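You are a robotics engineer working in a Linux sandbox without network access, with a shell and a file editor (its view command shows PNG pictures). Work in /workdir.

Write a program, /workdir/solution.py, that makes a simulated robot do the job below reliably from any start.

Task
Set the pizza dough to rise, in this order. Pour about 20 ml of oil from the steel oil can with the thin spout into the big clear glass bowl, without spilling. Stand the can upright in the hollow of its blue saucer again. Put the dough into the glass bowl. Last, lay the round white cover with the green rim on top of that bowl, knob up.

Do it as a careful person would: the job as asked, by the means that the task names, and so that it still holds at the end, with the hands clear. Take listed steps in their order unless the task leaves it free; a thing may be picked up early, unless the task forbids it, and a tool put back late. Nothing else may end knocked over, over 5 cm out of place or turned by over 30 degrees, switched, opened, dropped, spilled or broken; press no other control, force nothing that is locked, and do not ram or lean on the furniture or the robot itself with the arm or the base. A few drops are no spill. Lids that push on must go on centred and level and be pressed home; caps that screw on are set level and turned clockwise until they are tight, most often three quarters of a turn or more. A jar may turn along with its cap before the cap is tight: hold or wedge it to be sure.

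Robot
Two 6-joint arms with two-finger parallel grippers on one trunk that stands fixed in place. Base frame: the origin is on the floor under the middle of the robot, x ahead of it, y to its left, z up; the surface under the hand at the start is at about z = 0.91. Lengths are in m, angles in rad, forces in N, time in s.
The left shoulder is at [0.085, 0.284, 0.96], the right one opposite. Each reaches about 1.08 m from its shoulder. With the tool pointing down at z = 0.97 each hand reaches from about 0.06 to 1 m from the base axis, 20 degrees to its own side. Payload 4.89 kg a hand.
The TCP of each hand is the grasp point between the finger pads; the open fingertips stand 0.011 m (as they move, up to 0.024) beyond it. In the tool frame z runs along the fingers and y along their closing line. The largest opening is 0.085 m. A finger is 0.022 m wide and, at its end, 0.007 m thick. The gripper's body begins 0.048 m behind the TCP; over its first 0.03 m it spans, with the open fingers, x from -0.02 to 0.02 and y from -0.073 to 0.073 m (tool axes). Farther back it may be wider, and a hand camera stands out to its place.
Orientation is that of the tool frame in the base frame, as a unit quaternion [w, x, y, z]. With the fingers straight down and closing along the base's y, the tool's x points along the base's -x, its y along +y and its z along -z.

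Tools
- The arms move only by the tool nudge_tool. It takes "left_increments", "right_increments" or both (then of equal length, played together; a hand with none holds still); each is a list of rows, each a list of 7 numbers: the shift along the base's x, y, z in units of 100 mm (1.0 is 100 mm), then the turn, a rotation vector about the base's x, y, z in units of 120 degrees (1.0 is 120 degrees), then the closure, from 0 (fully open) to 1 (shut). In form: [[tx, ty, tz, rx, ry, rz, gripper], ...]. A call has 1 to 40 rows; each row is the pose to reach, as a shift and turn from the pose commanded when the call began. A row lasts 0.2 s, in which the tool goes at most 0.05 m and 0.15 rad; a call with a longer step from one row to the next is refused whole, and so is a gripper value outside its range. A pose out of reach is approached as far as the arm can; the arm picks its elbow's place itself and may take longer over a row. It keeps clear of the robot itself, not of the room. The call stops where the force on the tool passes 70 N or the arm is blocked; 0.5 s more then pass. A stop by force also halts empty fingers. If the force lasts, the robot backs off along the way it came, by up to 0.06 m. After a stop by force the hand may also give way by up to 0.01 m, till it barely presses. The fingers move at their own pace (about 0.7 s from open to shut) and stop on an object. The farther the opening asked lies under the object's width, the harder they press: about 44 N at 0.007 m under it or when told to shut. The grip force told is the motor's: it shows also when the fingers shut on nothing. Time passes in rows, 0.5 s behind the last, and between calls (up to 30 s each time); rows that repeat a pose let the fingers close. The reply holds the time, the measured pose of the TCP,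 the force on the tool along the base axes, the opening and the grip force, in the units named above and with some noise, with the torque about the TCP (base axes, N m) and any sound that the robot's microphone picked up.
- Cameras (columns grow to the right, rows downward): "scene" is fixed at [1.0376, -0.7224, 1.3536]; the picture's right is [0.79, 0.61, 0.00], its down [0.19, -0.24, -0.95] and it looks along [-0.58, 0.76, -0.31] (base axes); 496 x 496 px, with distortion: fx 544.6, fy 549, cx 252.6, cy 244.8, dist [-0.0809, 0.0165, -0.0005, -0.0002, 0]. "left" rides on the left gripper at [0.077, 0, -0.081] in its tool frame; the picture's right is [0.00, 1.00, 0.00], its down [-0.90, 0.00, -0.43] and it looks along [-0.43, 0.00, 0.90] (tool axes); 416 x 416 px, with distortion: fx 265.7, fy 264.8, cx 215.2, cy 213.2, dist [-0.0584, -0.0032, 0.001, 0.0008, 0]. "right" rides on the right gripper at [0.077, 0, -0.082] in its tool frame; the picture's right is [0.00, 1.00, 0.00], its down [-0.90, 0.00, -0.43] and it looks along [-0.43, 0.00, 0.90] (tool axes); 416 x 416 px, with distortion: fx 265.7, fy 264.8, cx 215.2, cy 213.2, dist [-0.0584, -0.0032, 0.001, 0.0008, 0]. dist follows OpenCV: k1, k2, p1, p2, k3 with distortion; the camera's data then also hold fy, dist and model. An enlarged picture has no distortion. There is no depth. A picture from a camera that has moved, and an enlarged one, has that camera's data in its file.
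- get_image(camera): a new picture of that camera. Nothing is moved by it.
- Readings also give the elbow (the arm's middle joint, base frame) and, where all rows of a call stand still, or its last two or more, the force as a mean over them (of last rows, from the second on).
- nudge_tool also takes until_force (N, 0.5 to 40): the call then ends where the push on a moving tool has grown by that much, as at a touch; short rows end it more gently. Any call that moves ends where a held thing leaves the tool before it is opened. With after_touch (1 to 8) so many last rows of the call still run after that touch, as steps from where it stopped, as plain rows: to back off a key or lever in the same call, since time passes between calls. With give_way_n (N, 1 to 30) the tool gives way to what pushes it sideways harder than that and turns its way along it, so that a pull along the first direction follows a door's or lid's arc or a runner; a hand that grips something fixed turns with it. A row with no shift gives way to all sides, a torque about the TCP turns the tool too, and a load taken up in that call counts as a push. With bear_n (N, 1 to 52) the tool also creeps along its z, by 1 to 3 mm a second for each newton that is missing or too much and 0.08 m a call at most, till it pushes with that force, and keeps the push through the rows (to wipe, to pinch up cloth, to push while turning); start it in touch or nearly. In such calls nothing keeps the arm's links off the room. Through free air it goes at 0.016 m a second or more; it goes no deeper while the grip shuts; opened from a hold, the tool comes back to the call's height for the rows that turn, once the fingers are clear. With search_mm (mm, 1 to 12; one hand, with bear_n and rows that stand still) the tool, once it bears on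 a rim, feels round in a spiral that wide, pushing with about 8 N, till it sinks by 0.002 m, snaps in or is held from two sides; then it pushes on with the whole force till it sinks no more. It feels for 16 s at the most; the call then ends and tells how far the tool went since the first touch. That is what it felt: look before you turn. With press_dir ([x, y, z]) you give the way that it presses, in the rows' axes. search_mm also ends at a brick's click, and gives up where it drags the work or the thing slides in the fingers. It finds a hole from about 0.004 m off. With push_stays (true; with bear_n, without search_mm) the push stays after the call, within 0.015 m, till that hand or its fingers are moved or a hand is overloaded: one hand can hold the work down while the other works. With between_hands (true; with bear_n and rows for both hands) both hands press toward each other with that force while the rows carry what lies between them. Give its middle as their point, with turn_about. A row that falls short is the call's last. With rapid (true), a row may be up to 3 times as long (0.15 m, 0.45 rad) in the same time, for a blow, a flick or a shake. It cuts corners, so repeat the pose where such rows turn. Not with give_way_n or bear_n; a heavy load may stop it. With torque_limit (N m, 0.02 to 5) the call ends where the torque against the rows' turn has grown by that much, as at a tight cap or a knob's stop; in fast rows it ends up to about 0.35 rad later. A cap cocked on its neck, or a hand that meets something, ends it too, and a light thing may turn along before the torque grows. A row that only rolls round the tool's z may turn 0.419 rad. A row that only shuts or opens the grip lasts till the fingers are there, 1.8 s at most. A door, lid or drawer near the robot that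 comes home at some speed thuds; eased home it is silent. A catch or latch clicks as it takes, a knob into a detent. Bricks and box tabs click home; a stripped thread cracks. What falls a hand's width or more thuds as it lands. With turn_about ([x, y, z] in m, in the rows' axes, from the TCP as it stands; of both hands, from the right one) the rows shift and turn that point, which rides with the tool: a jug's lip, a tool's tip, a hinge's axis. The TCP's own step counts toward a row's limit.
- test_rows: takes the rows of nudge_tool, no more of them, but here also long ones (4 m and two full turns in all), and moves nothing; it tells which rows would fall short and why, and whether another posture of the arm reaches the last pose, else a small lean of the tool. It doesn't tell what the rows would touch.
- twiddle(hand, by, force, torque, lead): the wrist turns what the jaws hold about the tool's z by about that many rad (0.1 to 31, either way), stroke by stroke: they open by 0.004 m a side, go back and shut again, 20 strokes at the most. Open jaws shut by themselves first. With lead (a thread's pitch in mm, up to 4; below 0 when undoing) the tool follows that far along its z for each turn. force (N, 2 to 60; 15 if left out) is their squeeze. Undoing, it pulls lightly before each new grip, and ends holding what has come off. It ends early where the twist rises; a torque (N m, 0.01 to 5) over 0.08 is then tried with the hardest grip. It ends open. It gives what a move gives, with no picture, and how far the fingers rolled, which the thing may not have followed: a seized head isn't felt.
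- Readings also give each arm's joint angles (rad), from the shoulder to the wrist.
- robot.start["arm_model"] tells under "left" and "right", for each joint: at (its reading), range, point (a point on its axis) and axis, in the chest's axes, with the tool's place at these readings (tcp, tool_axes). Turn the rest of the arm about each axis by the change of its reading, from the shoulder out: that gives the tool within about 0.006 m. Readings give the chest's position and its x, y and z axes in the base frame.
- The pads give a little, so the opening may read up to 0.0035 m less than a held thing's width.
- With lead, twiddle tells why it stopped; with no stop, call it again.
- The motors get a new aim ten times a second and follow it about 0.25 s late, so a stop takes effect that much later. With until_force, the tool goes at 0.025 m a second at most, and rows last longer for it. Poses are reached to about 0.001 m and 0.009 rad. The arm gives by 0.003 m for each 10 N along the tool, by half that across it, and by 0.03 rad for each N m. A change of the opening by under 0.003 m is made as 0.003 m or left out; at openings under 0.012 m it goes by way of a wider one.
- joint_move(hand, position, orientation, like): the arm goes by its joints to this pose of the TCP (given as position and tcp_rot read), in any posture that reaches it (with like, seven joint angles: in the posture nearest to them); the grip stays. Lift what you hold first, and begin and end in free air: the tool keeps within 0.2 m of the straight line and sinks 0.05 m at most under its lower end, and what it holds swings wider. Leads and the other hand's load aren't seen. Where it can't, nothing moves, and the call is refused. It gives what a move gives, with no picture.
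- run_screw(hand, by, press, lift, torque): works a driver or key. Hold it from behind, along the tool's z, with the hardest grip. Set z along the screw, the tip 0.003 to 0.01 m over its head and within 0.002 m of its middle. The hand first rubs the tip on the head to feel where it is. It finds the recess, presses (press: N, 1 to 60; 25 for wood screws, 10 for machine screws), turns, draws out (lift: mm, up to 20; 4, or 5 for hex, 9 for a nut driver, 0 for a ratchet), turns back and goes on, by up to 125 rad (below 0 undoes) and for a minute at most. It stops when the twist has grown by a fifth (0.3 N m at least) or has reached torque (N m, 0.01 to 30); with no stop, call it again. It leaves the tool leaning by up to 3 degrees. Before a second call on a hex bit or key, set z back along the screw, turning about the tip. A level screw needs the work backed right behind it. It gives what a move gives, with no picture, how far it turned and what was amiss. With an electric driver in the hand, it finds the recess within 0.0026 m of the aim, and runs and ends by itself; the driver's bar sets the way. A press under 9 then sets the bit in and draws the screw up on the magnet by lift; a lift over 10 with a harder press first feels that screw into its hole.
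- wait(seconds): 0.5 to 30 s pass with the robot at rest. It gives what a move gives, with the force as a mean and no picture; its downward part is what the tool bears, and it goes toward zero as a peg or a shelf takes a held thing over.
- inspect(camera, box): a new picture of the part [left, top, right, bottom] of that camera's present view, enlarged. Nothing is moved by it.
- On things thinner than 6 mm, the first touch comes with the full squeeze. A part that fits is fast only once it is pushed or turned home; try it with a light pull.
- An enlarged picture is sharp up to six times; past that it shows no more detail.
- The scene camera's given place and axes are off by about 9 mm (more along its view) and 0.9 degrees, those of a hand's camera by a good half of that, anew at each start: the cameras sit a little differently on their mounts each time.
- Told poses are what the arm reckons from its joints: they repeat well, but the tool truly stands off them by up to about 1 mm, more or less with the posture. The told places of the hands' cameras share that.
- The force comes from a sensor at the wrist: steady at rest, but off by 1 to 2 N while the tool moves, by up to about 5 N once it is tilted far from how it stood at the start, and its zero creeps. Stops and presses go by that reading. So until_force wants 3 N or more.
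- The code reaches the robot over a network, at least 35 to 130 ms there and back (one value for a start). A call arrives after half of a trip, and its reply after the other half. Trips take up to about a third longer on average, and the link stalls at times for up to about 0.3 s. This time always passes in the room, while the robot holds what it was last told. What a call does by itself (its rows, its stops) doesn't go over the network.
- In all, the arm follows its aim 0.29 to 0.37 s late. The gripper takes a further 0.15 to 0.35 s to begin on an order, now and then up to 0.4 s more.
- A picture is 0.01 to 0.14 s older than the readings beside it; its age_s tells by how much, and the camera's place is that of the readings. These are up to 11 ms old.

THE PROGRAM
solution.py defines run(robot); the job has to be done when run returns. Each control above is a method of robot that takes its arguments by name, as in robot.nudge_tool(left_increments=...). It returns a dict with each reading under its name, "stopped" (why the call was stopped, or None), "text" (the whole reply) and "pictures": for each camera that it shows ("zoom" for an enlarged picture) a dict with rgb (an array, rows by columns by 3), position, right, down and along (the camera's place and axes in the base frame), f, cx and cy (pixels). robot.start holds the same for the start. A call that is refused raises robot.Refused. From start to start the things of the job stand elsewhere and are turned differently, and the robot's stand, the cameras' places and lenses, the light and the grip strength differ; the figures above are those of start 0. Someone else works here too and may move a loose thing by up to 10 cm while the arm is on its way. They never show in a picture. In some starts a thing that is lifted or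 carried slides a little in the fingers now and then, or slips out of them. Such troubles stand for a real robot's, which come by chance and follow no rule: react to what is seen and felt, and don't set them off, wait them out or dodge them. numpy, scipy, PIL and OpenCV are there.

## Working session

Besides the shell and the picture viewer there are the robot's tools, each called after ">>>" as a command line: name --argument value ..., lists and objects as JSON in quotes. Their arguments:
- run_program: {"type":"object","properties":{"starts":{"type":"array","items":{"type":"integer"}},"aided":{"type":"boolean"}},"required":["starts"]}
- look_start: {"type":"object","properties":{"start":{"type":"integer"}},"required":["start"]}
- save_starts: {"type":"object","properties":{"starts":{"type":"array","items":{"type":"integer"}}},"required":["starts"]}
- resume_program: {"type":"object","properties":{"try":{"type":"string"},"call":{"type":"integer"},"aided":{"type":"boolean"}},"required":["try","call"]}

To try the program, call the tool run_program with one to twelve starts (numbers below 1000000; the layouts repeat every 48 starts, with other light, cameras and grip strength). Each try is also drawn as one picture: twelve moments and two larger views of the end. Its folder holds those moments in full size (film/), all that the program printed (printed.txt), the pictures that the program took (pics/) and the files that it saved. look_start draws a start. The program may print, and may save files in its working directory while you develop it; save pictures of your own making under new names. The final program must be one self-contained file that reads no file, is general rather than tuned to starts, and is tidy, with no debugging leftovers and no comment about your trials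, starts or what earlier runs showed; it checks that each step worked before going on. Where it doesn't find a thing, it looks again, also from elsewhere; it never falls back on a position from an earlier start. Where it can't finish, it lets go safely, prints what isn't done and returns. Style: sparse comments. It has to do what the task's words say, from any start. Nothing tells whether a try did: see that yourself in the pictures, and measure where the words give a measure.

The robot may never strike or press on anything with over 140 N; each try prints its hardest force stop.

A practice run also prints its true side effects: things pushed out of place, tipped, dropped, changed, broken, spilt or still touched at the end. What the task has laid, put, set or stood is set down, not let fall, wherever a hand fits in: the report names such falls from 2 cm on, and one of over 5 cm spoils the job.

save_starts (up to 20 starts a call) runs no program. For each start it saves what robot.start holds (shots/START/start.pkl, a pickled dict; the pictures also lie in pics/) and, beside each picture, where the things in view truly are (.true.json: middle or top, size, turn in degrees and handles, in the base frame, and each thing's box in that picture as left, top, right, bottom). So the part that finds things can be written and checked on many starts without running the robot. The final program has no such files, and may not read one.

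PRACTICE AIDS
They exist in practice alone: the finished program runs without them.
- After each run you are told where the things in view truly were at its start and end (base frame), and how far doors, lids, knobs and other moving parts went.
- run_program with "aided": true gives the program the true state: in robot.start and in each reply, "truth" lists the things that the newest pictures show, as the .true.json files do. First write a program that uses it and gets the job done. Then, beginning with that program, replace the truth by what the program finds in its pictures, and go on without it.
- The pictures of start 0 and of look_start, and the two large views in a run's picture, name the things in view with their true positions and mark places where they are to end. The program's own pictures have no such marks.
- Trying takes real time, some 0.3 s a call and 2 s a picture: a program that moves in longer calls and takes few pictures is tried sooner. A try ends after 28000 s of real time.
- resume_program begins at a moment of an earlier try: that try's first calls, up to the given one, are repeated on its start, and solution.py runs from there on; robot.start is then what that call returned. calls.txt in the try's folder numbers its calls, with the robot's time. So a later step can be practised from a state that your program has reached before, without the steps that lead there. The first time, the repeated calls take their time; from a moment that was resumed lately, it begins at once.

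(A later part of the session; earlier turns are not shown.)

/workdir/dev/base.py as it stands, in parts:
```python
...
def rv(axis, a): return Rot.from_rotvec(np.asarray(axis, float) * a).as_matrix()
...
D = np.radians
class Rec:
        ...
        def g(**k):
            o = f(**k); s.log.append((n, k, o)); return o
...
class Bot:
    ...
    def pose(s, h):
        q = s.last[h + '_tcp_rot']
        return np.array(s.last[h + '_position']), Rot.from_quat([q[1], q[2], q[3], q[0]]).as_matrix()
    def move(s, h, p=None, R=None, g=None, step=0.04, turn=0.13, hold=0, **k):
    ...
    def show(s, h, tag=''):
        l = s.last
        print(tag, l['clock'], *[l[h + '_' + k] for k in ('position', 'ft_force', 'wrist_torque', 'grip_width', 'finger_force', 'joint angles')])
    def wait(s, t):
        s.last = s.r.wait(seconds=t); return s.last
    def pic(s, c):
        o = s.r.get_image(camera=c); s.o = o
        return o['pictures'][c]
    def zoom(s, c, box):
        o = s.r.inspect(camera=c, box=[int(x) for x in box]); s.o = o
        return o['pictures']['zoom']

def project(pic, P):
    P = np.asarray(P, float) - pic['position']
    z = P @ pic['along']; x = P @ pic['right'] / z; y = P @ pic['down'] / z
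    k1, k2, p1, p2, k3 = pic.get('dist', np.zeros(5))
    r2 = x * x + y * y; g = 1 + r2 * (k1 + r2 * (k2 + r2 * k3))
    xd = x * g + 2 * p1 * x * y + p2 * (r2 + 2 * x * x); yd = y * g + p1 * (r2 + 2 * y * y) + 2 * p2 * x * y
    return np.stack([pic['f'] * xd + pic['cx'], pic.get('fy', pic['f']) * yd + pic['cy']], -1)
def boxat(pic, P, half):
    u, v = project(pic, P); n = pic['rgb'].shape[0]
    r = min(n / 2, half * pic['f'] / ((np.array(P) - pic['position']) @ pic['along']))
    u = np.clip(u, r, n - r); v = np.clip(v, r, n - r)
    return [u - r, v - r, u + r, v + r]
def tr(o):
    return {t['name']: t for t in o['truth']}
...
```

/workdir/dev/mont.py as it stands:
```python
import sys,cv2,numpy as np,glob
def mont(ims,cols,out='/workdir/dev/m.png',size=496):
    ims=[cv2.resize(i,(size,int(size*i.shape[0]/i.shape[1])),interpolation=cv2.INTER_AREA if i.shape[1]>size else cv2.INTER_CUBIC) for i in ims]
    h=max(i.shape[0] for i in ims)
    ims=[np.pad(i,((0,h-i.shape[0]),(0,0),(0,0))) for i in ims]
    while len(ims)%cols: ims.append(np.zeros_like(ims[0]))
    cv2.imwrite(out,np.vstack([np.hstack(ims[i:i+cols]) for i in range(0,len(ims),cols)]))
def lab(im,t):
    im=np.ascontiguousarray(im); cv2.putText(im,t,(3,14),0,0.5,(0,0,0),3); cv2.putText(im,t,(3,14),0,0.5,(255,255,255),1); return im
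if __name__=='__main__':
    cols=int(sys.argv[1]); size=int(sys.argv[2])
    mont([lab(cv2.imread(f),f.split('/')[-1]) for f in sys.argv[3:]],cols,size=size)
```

View /workdir/dev/m.png

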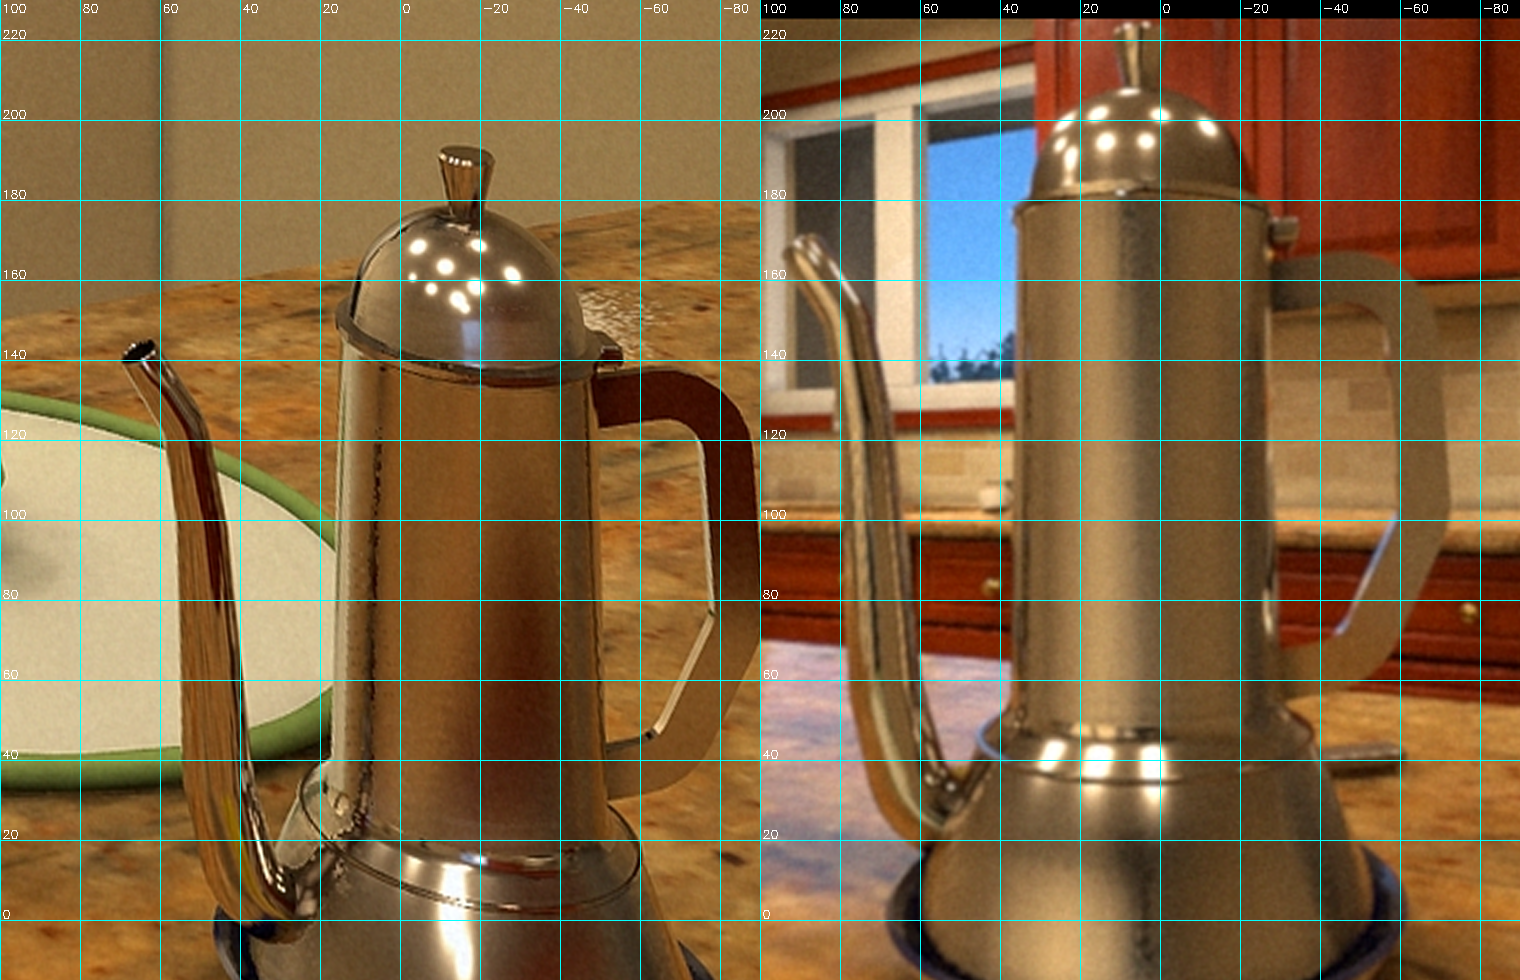

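```bash
cd /workdir && cat >> dev/base.py <<'E'
CAMP = np.array([0.077, 0, -0.082])
CAMR = np.array([[0, 1, 0], [-0.9026, 0, -0.4305], [-0.4305, 0, 0.9026]]).T
def lookpose(eye, target, downhint):
    a = np.array(target, float) - eye; a /= np.linalg.norm(a)
    d = np.array(downhint, float); d -= a * (d @ a); d /= np.linalg.norm(d)
    R = np.stack([np.cross(d, a), d, a], 1) @ CAMR.T
    R = Rot.from_matrix(R).as_matrix()
    return np.array(eye) - R @ CAMP, R
E
cat > dev/e2.py <<'E'
def main(b):
    t0=time.time()
    bowl = np.array([0.421, -0.069, 0.918])
    b.g['left'] = 1
    p, R = b.pose('left')
    e = np.array([np.cos(D(-114)), np.sin(D(-114)), 0])
    tip = R.T @ (e * 0.084 + [0, 0, 0.914 + 0.163 - 1.035])
    ax = np.cross([0, 0, 1], e)
    b.move('left', p + [0, 0, 0.03])
    b.move('right', [0.5, -0.3, 1.2])
    b.move('right', *lookpose(bowl + [0.0, -0.17, 0.33], bowl + [0.03, 0, 0.05], [1, 0, 0])); b.show('right')
    def at(th, **k):
        Rt = rv(ax, D(th)) @ R
        h = 1.021 + 0.02 + 0.163 * np.cos(D(th)) - 0.032 * np.sin(D(th))
        b.move('left', np.array([bowl[0], bowl[1], h]) - e * 0.015 - Rt @ tip, Rt, **k)
    at(0); b.show('left')
    rp = b.pic('right'); sc = b.pic('scene')
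    rb = boxat(rp, bowl, 0.075); sb = boxat(sc, bowl + [0, 0.03, 0.13], 0.18)
    for th in [20, 30, 34, 38, 41, 44, 47, 50, 53, 56, 59, 62, 65, 68]:
        at(th); b.wait(0.5); print(th, b.last['clock'], b.last['left_mean force'], b.last['left_wrist_torque'], [k for k in b.last if 'sound' in k or 'hear' in k])
        b.zoom('right', rb); b.zoom('scene', sb)
    print({k: v for k, v in tr(b.o).items() if 'oil' in k or 'bowl' in k})
    b.pic('right')
    at(20); b.wait(0.5); print(b.last['clock'], b.last['left_mean force'])
    b.zoom('right', rb); b.zoom('scene', sb)
    at(0)
E
cat dev/base.py dev/e2.py > solution.py; sed -n 20,30p runs/002_start7/calls.txt
```

```text
20 20.0 s get_image
21 22.8 s nudge_tool
22 22.8 s get_image
23 25.4 s nudge_tool
24 25.4 s get_image
25 27.0 s wait
26 28.5 s wait
27 30.1 s wait
28 31.6 s wait
29 33.2 s wait
30 34.7 s wait
```

>>> resume_program --try "002_start7" --call 25 --aided true

```text
start 7: the program ran to its end; ended at 68 s after 68 calls; force stops 0; side effects: oil can is still touched; picture: runs/003_start7/film.png
truly, at the start (base frame, m): steel oil can middle [0.663, 0.223, 0.998], turned -114.0 degrees; glass mixing bowl middle [0.421, -0.069, 0.965], turned 84.0 degrees; saucer top [0.665, 0.228, 0.914], turned -90.0 degrees; pizza dough middle [0.568, -0.321, 0.933]; round bowl cover middle [0.407, 0.263, 0.929], turned -5.0 degrees; glass bowl rim top [0.421, -0.069, 1.02], turned 84.0 degrees; oil can lid middle [0.665, 0.228, 1.094], turned to -0.0 degrees (shut 0.0, open 105.0); blue saucer middle [0.665, 0.228, 0.92], turned -90.0 degrees; brush bristles middle [0.733, 0.139, 0.916], turned to 1.7 degrees (shut -60.0, open 60.0); silicone basting brush middle [0.789, 0.205, 0.916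], turned -130.0 degrees
truly, at the end (base frame, m): steel oil can middle [0.459, 0.017, 1.126], turned -114.0 degrees; glass mixing bowl middle [0.421, -0.069, 0.965], turned 84.0 degrees; saucer top [0.665, 0.228, 0.914], turned -90.0 degrees; pizza dough middle [0.568, -0.321, 0.933]; round bowl cover middle [0.407, 0.263, 0.929], turned -5.0 degrees; glass bowl rim top [0.421, -0.069, 1.02], turned 84.0 degrees; oil can lid middle [0.462, 0.021, 1.222], turned to -0.0 degrees (shut 0.0, open 105.0); blue saucer middle [0.665, 0.228, 0.92], turned -90.0 degrees; brush bristles middle [0.733, 0.139, 0.916], turned to 1.7 degrees (shut -60.0, open 60.0); silicone basting brush middle [0.789, 0.205, 0.916], turned -130.0 degrees
truly, parts that move: oil can lid turns from 0 (shut) to 105 (open) degrees: -0 at the start, -0 to -0 on the way, -0 at the end; brush bristles turns from -60 (shut) to 60 (open) degrees: 1.7 at the start, 1.7 to 1.7 on the way, 1.7 at the end
 31.1 [0.465, -0.185, 1.1603] [2.4, -0.8, 0.1] [0.1, 0.28, 0.2] 0.0852 0.1 [-0.035, 0.003, 0.0, 1.539, 1.117, 1.079, -0.241]
 33.5 [0.4612, 0.0213, 1.1621] [-0.9, -0.6, -3.5] [0.2, 0.03, 0.03] 0.0616 44.8 [0.618, -0.101, 0.0, 2.169, 3.112, 1.742, 0.098]
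20 36.0 [0.0, -0.78, -2.98] [0.08, 0.15, 0.06] []
30 38.3 [-0.71, 0.05, -2.86] [0.0, 0.12, -0.05] []
34 40.4 [-0.94, -0.76, -2.33] [0.03, 0.23, 0.08] []
38 42.5 [-1.05, -0.34, -2.7] [-0.01, 0.24, 0.06] []
41 44.6 [-0.53, -0.5, -2.53] [0.0, 0.22, 0.07] []
44 46.8 [-1.13, -0.79, -2.13] [-0.02, 0.28, 0.08] []
47 48.9 [-0.29, -0.53, -2.22] [-0.05, 0.31, 0.07] []
50 51.0 [-0.73, -1.14, -1.98] [-0.03, 0.29, 0.13] []
53 53.0 [-0.81, -0.29, -2.94] [-0.1, 0.19, -0.04] []
56 55.1 [-0.67, -0.23, -2.38] [-0.1, 0.31, -0.01] []
59 57.2 [-1.24, -0.15, -2.12] [-0.11, 0.35, -0.04] []
62 59.3 [-0.82, -0.03, -1.96] [-0.14, 0.36, -0.06] []
65 61.4 [-1.0, -0.21, -2.94] [-0.11, 0.28, -0.02] []
68 63.5 [-0.52, -0.18, -2.67] [-0.15, 0.25, -0.01] []
{'steel oil can': {'name': 'steel oil can', 'centre': [0.468, 0.039, 1.116], 'size': [0.151, 0.104, 0.169], 'yaw': -114.0, 'tilt': 68, 'foot_top_z': [1.014, 1.218]}, 'glass mixing bowl': {'name': 'glass mixing bowl', 'centre': [0.421, -0.069, 0.965], 'size': [0.25, 0.25, 0.111], 'yaw': 84.0, 'tilt': 0, 'foot_top_z': [0.91, 1.021]}, 'round bowl cover': {'name': 'round bowl cover', 'centre': [0.407, 0.263, 0.929], 'size': [0.281, 0.279, 0.041], 'yaw': -5.0, 'tilt': 0, 'foot_top_z': [0.908, 0.949]}, 'glass bowl rim': {'name': 'glass bowl rim', 'top': [0.421, -0.069, 1.02], 'size': [0.04, 0.04], 'yaw': 84.0}, 'oil can lid': {'name': 'oil can lid', 'centre': [0.432, -0.041, 1.157], 'handles': [[0.422, -0.064, 1.167]], 'moves': 'turns', 'axis': [-0.91, 0.41, 0.0], 'pivot': [0.442, -0.019, 1.184], 'now': -0.0, 'shut_open': [0.0, 105.0]}}
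67.0 [0.07, -0.73, -3.93]
```

```bash
cd /workdir && ls runs/003_start7/pics/*.png | tr '\n' ' ' | sed 's/runs\/003_start7\/pics\///g'; python3 dev/mont.py 6 330 $(ls runs/003_start7/pics/*zoom.png | tail -30)
```

```text
037_right.png 038_scene.png 041_zoom.png 042_zoom.png 045_zoom.png 046_zoom.png 050_zoom.png 051_zoom.png 054_zoom.png 055_zoom.png 059_zoom.png 060_zoom.png 063_zoom.png 064_zoom.png 067_zoom.png 068_zoom.png 072_zoom.png 073_zoom.png 076_zoom.png 077_zoom.png 081_zoom.png 082_zoom.png 085_zoom.png 086_zoom.png 089_zoom.png 090_zoom.png 094_zoom.png 095_zoom.png 098_zoom.png 099_zoom.png 100_right.png 104_zoom.png 105_zoom.png 
```

View /workdir/dev/m.png

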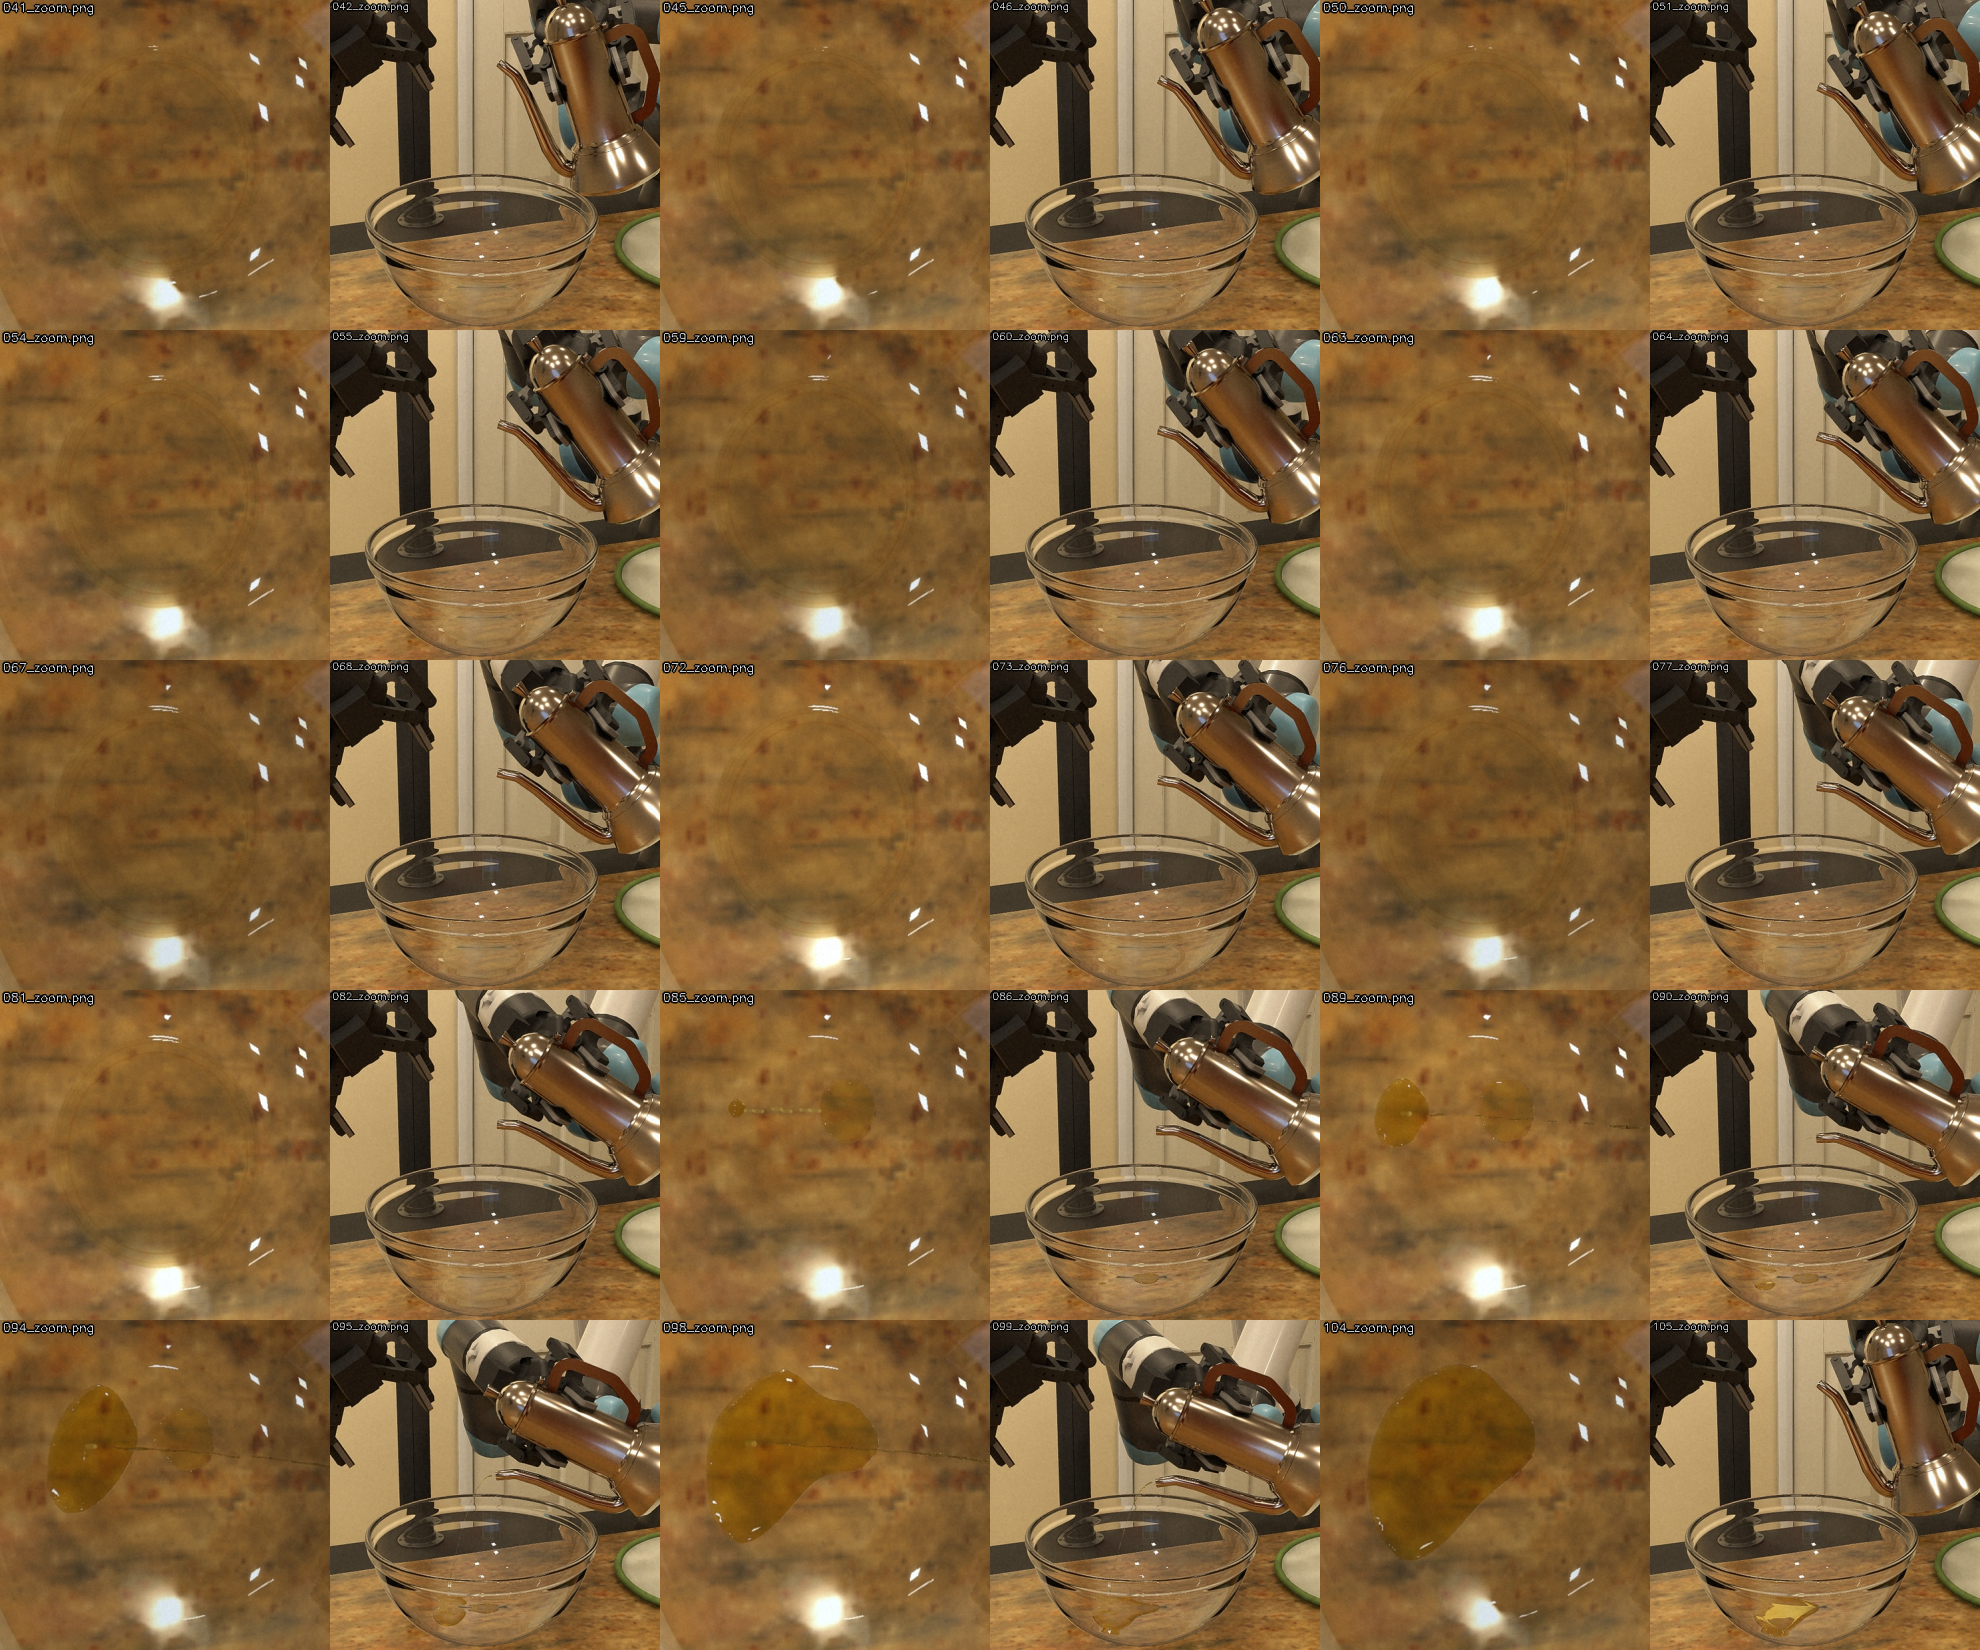

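```bash
cd /workdir && cat > dev/e3.py <<'E'
def main(b):
    bowl = np.array([0.421, -0.069, 0.918])
    b.g['left'] = 1
    p, R = b.pose('left')
    e = np.array([np.cos(D(-114)), np.sin(D(-114)), 0])
    tip = R.T @ (e * 0.084 + [0, 0, 0.914 + 0.163 - 1.035])
    ax = np.cross([0, 0, 1], e)
    def at(th, **k):
        Rt = rv(ax, D(th)) @ R
        h = 1.021 + 0.02 + 0.163 * np.cos(D(th)) - 0.032 * np.sin(D(th))
        b.move('left', np.array([bowl[0], bowl[1], h]) - e * 0.055 - Rt @ tip, Rt, **k)
    rp = b.pic('right'); sc = b.pic('scene')
    rb = boxat(rp, bowl, 0.1)
    tipw = np.array([bowl[0], bowl[1], 1.05]) - e * 0.035
    at(25); at(50); b.zoom('right', rb); b.zoom('right', rb)
    at(68, turn=0.06)
    for i in range(60):
        b.wait(0.5 if i < 25 else 2.5); print(i, b.last['clock'], b.last['left_mean force'], b.last['left_wrist_torque'])
        if i % 2 == 0: b.zoom('right', rb)
        if i % 10 == 1:
            b.zoom('right', boxat(rp, tipw, 0.035)); b.zoom('scene', boxat(sc, tipw, 0.06))
    at(50, turn=0.06)
    b.wait(3); b.zoom('right', rb); b.zoom('scene', boxat(sc, bowl + [0, 0, 0.04], 0.14))
E
cat dev/base.py dev/e3.py > solution.py; sed -n 1,12p runs/003_start7/calls.txt;  sed -n 24,34p runs/003_start7/calls.txt
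```

```text
1 0.1 s inspect
2 0.1 s inspect
3 0.2 s inspect
4 2.7 s nudge_tool
5 2.8 s get_image
6 5.3 s nudge_tool
7 5.3 s get_image
8 6.7 s nudge_tool
9 6.7 s get_image
10 6.8 s inspect
11 7.9 s nudge_tool
12 7.9 s get_image
24 25.4 s get_image
25 27.0 s wait
26 27.9 s nudge_tool
27 29.2 s nudge_tool
28 31.1 s nudge_tool
29 33.5 s nudge_tool
30 33.6 s get_image
31 33.7 s get_image
32 35.0 s nudge_tool
33 36.0 s wait
34 36.1 s inspect
```

>>> resume_program --try "003_start7" --call 29 --aided true

```text
start 7: the program ran to its end; ended at 180 s after 113 calls; force stops 0; side effects: oil can is still touched; picture: runs/004_start7/film.png
truly, at the start (base frame, m): steel oil can middle [0.663, 0.223, 0.998], turned -114.0 degrees; glass mixing bowl middle [0.421, -0.069, 0.965], turned 84.0 degrees; saucer top [0.665, 0.228, 0.914], turned -90.0 degrees; pizza dough middle [0.568, -0.321, 0.933]; round bowl cover middle [0.407, 0.263, 0.929], turned -5.0 degrees; glass bowl rim top [0.421, -0.069, 1.02], turned 84.0 degrees; oil can lid middle [0.665, 0.228, 1.094], turned to -0.0 degrees (shut 0.0, open 105.0); blue saucer middle [0.665, 0.228, 0.92], turned -90.0 degrees; brush bristles middle [0.733, 0.139, 0.916], turned to 1.7 degrees (shut -60.0, open 60.0); silicone basting brush middle [0.789, 0.205, 0.916], turned -130.0 degrees
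truly, at the end (base frame, m): steel oil can middle [0.487, 0.082, 1.131], turned -114.0 degrees; glass mixing bowl middle [0.421, -0.069, 0.965], turned 84.0 degrees; saucer top [0.665, 0.228, 0.914], turned -90.0 degrees; pizza dough middle [0.568, -0.321, 0.933]; round bowl cover middle [0.407, 0.263, 0.929], turned -5.0 degrees; glass bowl rim top [0.421, -0.069, 1.02], turned 84.0 degrees; oil can lid middle [0.459, 0.018, 1.197], turned to -0.0 degrees (shut 0.0, open 105.0); blue saucer middle [0.665, 0.228, 0.92], turned -90.0 degrees; brush bristles middle [0.733, 0.139, 0.916], turned to 1.7 degrees (shut -60.0, open 60.0); silicone basting brush middle [0.789, 0.205, 0.916], turned -130.0 degrees
truly, parts that move: oil can lid turns from 0 (shut) to 105 (open) degrees: -0 at the start, -0 to -0 on the way, -0 at the end; brush bristles turns from -60 (shut) to 60 (open) degrees: 1.7 at the start, 1.7 to 1.7 on the way, 1.7 at the end
10 50.7 [-1.32, -0.76, -2.2] [-0.09, 0.3, 0.03]
11 51.8 [-1.33, -0.77, -2.2] [-0.09, 0.27, 0.06]
12 53.2 [-1.31, -0.76, -2.19] [-0.09, 0.29, 0.03]
13 54.3 [-1.3, -0.77, -2.13] [-0.08, 0.25, 0.03]
14 55.3 [-1.32, -0.8, -2.13] [-0.09, 0.26, 0.06]
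15 56.4 [-1.31, -0.77, -2.12] [-0.08, 0.24, 0.0]
16 57.5 [-1.29, -0.77, -2.1] [-0.07, 0.23, 0.06]
17 58.6 [-1.31, -0.77, -2.1] [-0.07, 0.27, 0.06]
18 59.7 [-1.32, -0.76, -2.03] [-0.08, 0.25, 0.06]
19 60.8 [-1.32, -0.75, -2.01] [-0.08, 0.25, 0.02]
20 61.8 [-1.29, -0.75, -2.03] [-0.07, 0.23, 0.03]
21 62.9 [-1.32, -0.77, -1.96] [-0.07, 0.2, 0.01]
22 64.1 [-1.35, -0.78, -1.95] [-0.07, 0.29, 0.03]
23 65.2 [-1.35, -0.73, -1.96] [-0.06, 0.29, 0.05]
24 66.3 [-1.36, -0.76, -1.92] [-0.06, 0.28, 0.01]
25 69.4 [-1.32, -0.78, -1.88] [-0.06, 0.3, 0.04]
26 72.4 [-1.32, -0.76, -1.83] [-0.07, 0.26, 0.02]
27 75.5 [-1.34, -0.79, -1.8] [-0.04, 0.24, 0.08]
28 78.6 [-1.31, -0.77, -1.77] [-0.06, 0.26, 0.05]
29 81.7 [-1.36, -0.75, -1.75] [-0.06, 0.28, 0.04]
30 84.7 [-1.32, -0.76, -1.73] [-0.06, 0.24, 0.0]
31 87.8 [-1.35, -0.77, -1.7] [-0.06, 0.27, 0.0]
32 91.0 [-1.31, -0.78, -1.66] [-0.05, 0.24, 0.06]
33 94.1 [-1.35, -0.73, -1.62] [-0.03, 0.21, 0.05]
34 97.2 [-1.35, -0.73, -1.59] [-0.04, 0.24, 0.07]
35 100.3 [-1.37, -0.72, -1.57] [-0.05, 0.24, 0.03]
36 103.3 [-1.38, -0.72, -1.55] [-0.03, 0.2, 0.05]
37 106.5 [-1.39, -0.71, -1.53] [-0.03, 0.24, 0.04]
38 109.5 [-1.37, -0.68, -1.54] [-0.04, 0.26, 0.0]
39 112.6 [-1.37, -0.69, -1.54] [-0.03, 0.19, 0.02]
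40 115.7 [-1.36, -0.7, -1.52] [-0.02, 0.2, 0.02]
41 118.8 [-1.35, -0.69, -1.52] [-0.02, 0.2, 0.08]
42 122.1 [-1.35, -0.68, -1.52] [-0.02, 0.19, 0.07]
43 125.2 [-1.35, -0.7, -1.49] [-0.04, 0.25, -0.01]
44 128.3 [-1.35, -0.71, -1.48] [-0.03, 0.22, -0.01]
45 131.4 [-1.35, -0.72, -1.46] [-0.03, 0.21, 0.0]
46 134.5 [-1.33, -0.7, -1.41] [-0.02, 0.2, 0.03]
47 137.6 [-1.32, -0.7, -1.41] [-0.04, 0.23, -0.02]
48 140.6 [-1.35, -0.69, -1.4] [-0.03, 0.22, 0.02]
49 143.8 [-1.32, -0.69, -1.38] [-0.02, 0.2, 0.05]
50 146.8 [-1.33, -0.68, -1.41] [-0.02, 0.22, 0.01]
51 149.9 [-1.31, -0.69, -1.37] [-0.02, 0.26, 0.02]
52 153.1 [-1.31, -0.75, -1.37] [-0.02, 0.24, 0.09]
53 156.2 [-1.3, -0.73, -1.34] [-0.02, 0.22, 0.02]
54 159.2 [-1.33, -0.72, -1.33] [-0.01, 0.19, 0.03]
55 162.3 [-1.36, -0.72, -1.33] [-0.01, 0.23, 0.03]
56 165.4 [-1.33, -0.73, -1.33] [-0.01, 0.23, 0.04]
57 168.5 [-1.34, -0.73, -1.33] [-0.01, 0.21, 0.06]
58 171.6 [-1.34, -0.74, -1.32] [0.01, 0.22, 0.07]
59 174.7 [-1.34, -0.72, -1.34] [-0.03, 0.25, 0.06]
```

```bash
cd /workdir; head -10 runs/004_start7/printed.txt; cat > dev/a.py <<'E'
import sys; sys.path.insert(0,'/workdir/dev')
from base import *
from mont import *
L=pickle.load(open('runs/004_start7/log.pkl','rb'))
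t=0; ims=[]; oth=[]; rb=None
for n,k,o in L:
    t=o.get('clock',t)
    if n=='inspect':
        rb=rb or k['box']
        (ims if k['box']==rb else oth).append(lab(o['pictures']['zoom']['rgb'][...,::-1].copy(),str(t)))
mont(ims[1:14]+ims[16::5]+oth[:6]+oth[-1:],6,size=330)
E
python3 dev/a.py
```

```text
0 39.8 [-1.33, -0.71, -2.4] [-0.1, 0.28, 0.06]
1 40.9 [-1.35, -0.72, -2.43] [-0.11, 0.31, 0.02]
2 42.1 [-1.36, -0.72, -2.37] [-0.11, 0.27, 0.01]
3 43.2 [-1.35, -0.74, -2.37] [-0.09, 0.28, 0.07]
4 44.2 [-1.37, -0.72, -2.35] [-0.09, 0.33, 0.08]
5 45.3 [-1.35, -0.71, -2.32] [-0.09, 0.26, 0.04]
6 46.4 [-1.37, -0.72, -2.34] [-0.09, 0.28, 0.04]
7 47.5 [-1.34, -0.73, -2.26] [-0.09, 0.26, 0.04]
8 48.5 [-1.33, -0.73, -2.28] [-0.1, 0.26, 0.0]
9 49.6 [-1.31, -0.73, -2.27] [-0.08, 0.23, 0.06]
```

View /workdir/dev/m.png

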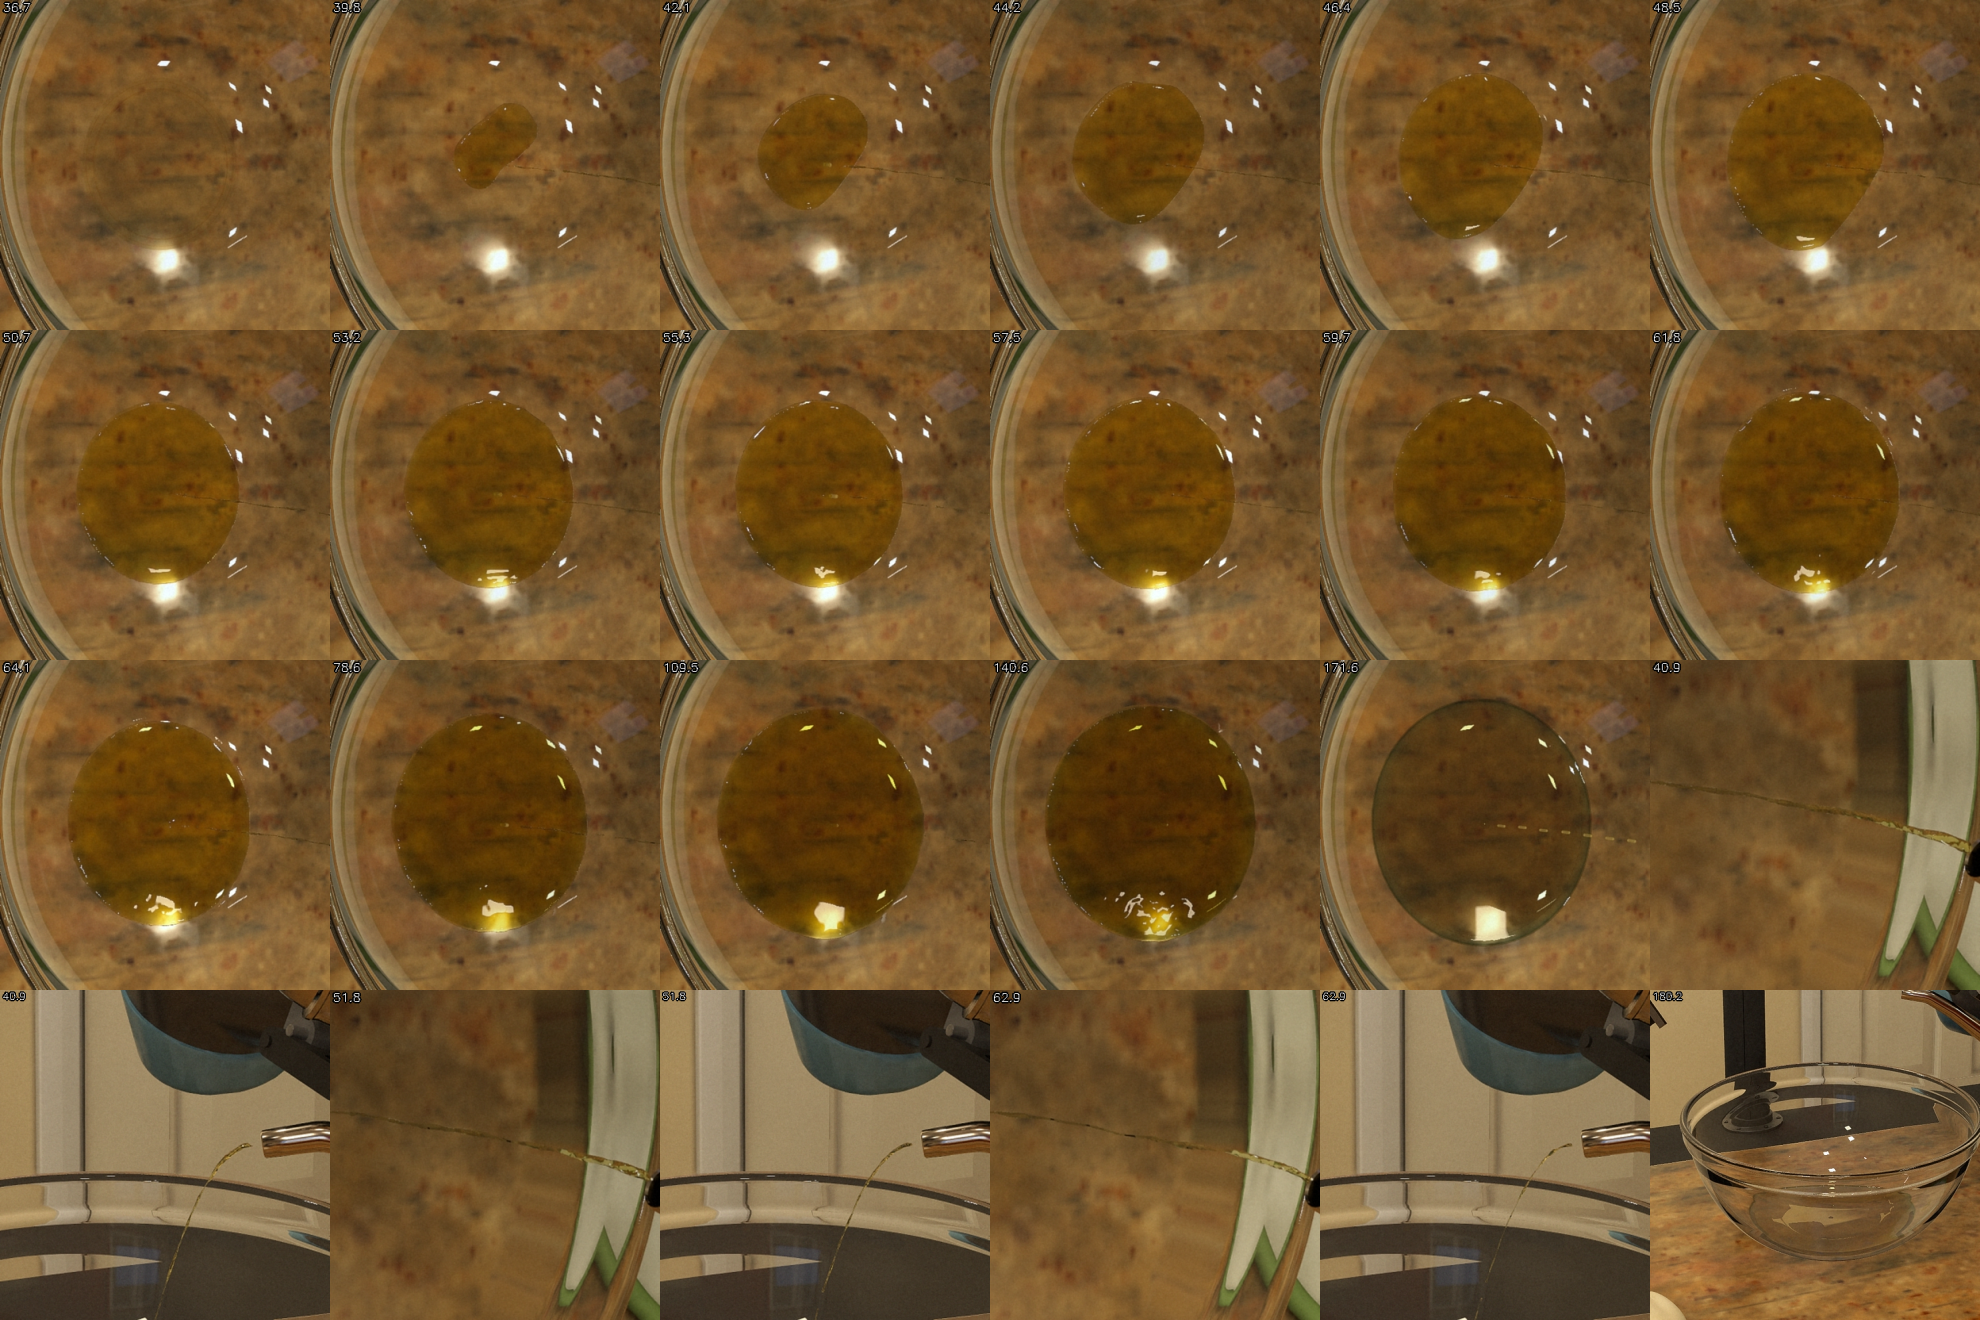

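```bash
cd /workdir && ls -la --time-style=full-iso runs/003_start7/film.png runs/003_start7/solution.py runs/004_start7/film.png runs/004_start7/solution.py dev/e3.py dev/e2.py; cat > dev/a.py <<'E'
import sys; sys.path.insert(0,'/workdir/dev')
from base import *
from mont import *
from scipy.optimize import curve_fit
def plane(p,c,half,res):
    g=np.arange(-half,half,res); X,Y=np.meshgrid(g,g,indexing='ij')
    uv=project(p,np.stack([X+c[0],Y+c[1],0*X+c[2]],-1)).astype(np.float32)
    return cv2.remap(cv2.GaussianBlur(p['rgb'].astype(np.float32),(0,0),1.0),uv[...,0],uv[...,1],cv2.INTER_LINEAR)
L=pickle.load(open('runs/004_start7/log.pkl','rb'))
W=np.array([[o['clock'],o['left_mean force'][2]] for n,k,o in L if n=='wait'][:-1])
f=lambda t,a,b,tau:a+b*(1-np.exp(-(t-38.2)/tau))
pp,_=curve_fit(f,W[:,0]-0.5,W[:,1],[-2.4,1.2,60]); print(pp)
print([(n,o.get('clock')) for n,k,o in L[:10]])
t=0; rb=None; ref=None; ims=[]
for n,k,o in L:
    t=o.get('clock',t)
    if n=='inspect':
        rb=rb or k['box']
        if k['box']!=rb: continue
        im=plane(o['pictures']['zoom'],[0.421,-0.069,0.918],0.085,0.001)
        if ref is None: ref=im; continue
        d=np.log((im+4)/(ref+4)); ring=np.ones(d.shape[:2],bool); ring[8:-8,8:-8]=0
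        d-=np.median(d[ring],0)
        s=d[...,0]-d[...,2]; m=s>0.4
        print(t,'V %.1f'%((f(t,*pp)-pp[0])/9.81/0.915*1000),'area',m.sum(),'r %.1f'%np.sqrt(m.sum()/np.pi),np.round(np.median(d[m],0),2) if m.sum() else '', np.median(im[m],0).round() if m.sum() else '', np.round(-d[m].sum(0)))
        ims.append(np.clip(128+d[...,::-1]*150,0,255).astype(np.uint8))
mont(ims[:12],6,size=255)
E
python3 dev/a.py
```

```text
-rw-r--r-- 1 agent agent    1326 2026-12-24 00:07:39.008994130 +0000 dev/e2.py
-rw-r--r-- 1 agent agent    1097 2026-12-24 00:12:30.609150679 +0000 dev/e3.py
-rw-r--r-- 1 agent agent 1154127 1970-01-01 00:00:00.000000000 +0000 runs/003_start7/film.png
-rw-r--r-- 1 agent agent    4844 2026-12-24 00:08:39.341097044 +0000 runs/003_start7/solution.py
-rw-r--r-- 1 agent agent  968241 1970-01-01 00:00:00.000000000 +0000 runs/004_start7/film.png
-rw-r--r-- 1 agent agent    4615 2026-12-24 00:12:54.769462549 +0000 runs/004_start7/solution.py
[-2.48061673  1.22174365 47.46596614]
[('start', 33.5), ('get_image', None), ('get_image', None), ('nudge_tool', 35.2), ('nudge_tool', 36.7), ('inspect', None), ('inspect', None), ('nudge_tool', 38.7), ('wait', 39.8), ('inspect', None)]
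36.7 V -4.4 area 0 r 0.0   [-0. -0. -0.]
39.8 V 4.5 area 1670 r 23.1 [-0.02 -0.09 -0.85] [106.  68.  12.] [  29.  148. 1395.]
42.1 V 10.7 area 3510 r 33.4 [-0.02 -0.1  -0.93] [106.  67.  11.] [  80.  336. 3216.]
44.2 V 16.2 area 5351 r 41.3 [-0.02 -0.1  -0.96] [101.  64.  10.] [ 127.  516. 5058.]
46.4 V 21.6 area 6970 r 47.1 [-0.03 -0.1  -0.97] [106.  69.  10.] [ 214.  721. 6699.]
48.5 V 26.6 area 8188 r 51.1 [-0.04 -0.11 -1.01] [107.  69.  10.] [ 322.  932. 8231.]
50.7 V 31.5 area 9262 r 54.3 [-0.05 -0.13 -1.07] [109.  70.  10.] [ 482. 1204. 9833.]
53.2 V 36.9 area 9922 r 56.2 [-0.07 -0.16 -1.2 ] [103.  66.   8.] [  750.  1569. 11735.]
55.3 V 41.2 area 9902 r 56.1 [-0.09 -0.18 -1.3 ] [105.  67.   7.] [  915.  1814. 12661.]
57.5 V 45.5 area 10330 r 57.3 [-0.1  -0.2  -1.34] [106.  67.   7.] [ 1108.  2090. 13666.]
59.7 V 49.6 area 10845 r 58.8 [-0.12 -0.21 -1.39] [96. 61.  6.] [ 1332.  2356. 14836.]
61.8 V 53.3 area 11388 r 60.2 [-0.12 -0.23 -1.4 ] [96. 60.  6.] [ 1513.  2670. 15711.]
64.1 V 57.2 area 11688 r 61.0 [-0.13 -0.24 -1.42] [104.  65.   6.] [ 1697.  2882. 16333.]
66.3 V 60.8 area 11951 r 61.7 [-0.15 -0.25 -1.43] [105.  66.   6.] [ 1883.  3125. 16875.]
72.4 V 69.9 area 12467 r 63.0 [-0.18 -0.29 -1.49] [96. 60.  5.] [ 2307.  3674. 18401.]
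78.6 V 78.0 area 13429 r 65.4 [-0.2  -0.33 -1.51] [89. 55.  5.] [ 2854.  4443. 20172.]
84.7 V 85.0 area 13866 r 66.4 [-0.21 -0.34 -1.5 ] [100.  61.   6.] [ 3080.  4750. 20687.]
91.0 V 91.4 area 13978 r 66.7 [-0.23 -0.36 -1.52] [98. 60.  6.] [ 3320.  5124. 21113.]
97.2 V 96.8 area 14388 r 67.7 [-0.24 -0.38 -1.53] [87. 53.  5.] [ 3643.  5505. 21844.]
103.3 V 101.6 area 14564 r 68.1 [-0.25 -0.4  -1.54] [89. 53.  5.] [ 3752.  5725. 22537.]
109.5 V 105.8 area 14868 r 68.8 [-0.26 -0.41 -1.55] [88. 52.  5.] [ 3919.  6014. 23015.]
115.7 V 109.5 area 15145 r 69.4 [-0.26 -0.42 -1.54] [89. 53.  5.] [ 4045.  6229. 23242.]
122.1 V 112.9 area 15411 r 70.0 [-0.26 -0.42 -1.52] [94. 56.  6.] [ 4144.  6415. 23414.]
128.3 V 115.7 area 15569 r 70.4 [-0.28 -0.44 -1.53] [78. 46.  4.] [ 4520.  6800. 23906.]
134.5 V 118.2 area 15515 r 70.3 [-0.28 -0.43 -1.52] [90. 54.  6.] [ 4536.  6667. 23551.]
140.6 V 120.4 area 15650 r 70.6 [-0.29 -0.45 -1.53] [78. 46.  4.] [ 4666.  6946. 24054.]
146.8 V 122.3 area 15732 r 70.8 [-0.29 -0.45 -1.53] [83. 49.  5.] [ 4690.  6958. 24061.]
153.1 V 124.0 area 15873 r 71.1 [-0.3  -0.46 -1.53] [75. 44.  4.] [ 4794.  7178. 24390.]
159.2 V 125.5 area 15837 r 71.0 [-0.3  -0.46 -1.53] [78. 46.  4.] [ 4764.  7159. 24285.]
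165.4 V 126.8 area 15856 r 71.0 [-0.29 -0.46 -1.53] [84. 49.  5.] [ 4693.  7119. 24301.]
171.6 V 127.9 area 405 r 11.4 [-0.42 -0.52 -0.94] [87. 63. 26.] [218. 283. 487.]
180.2 V 129.3 area 394 r 11.2 [-0.42 -0.52 -0.94] [90. 64. 26.] [213. 277. 478.]
```

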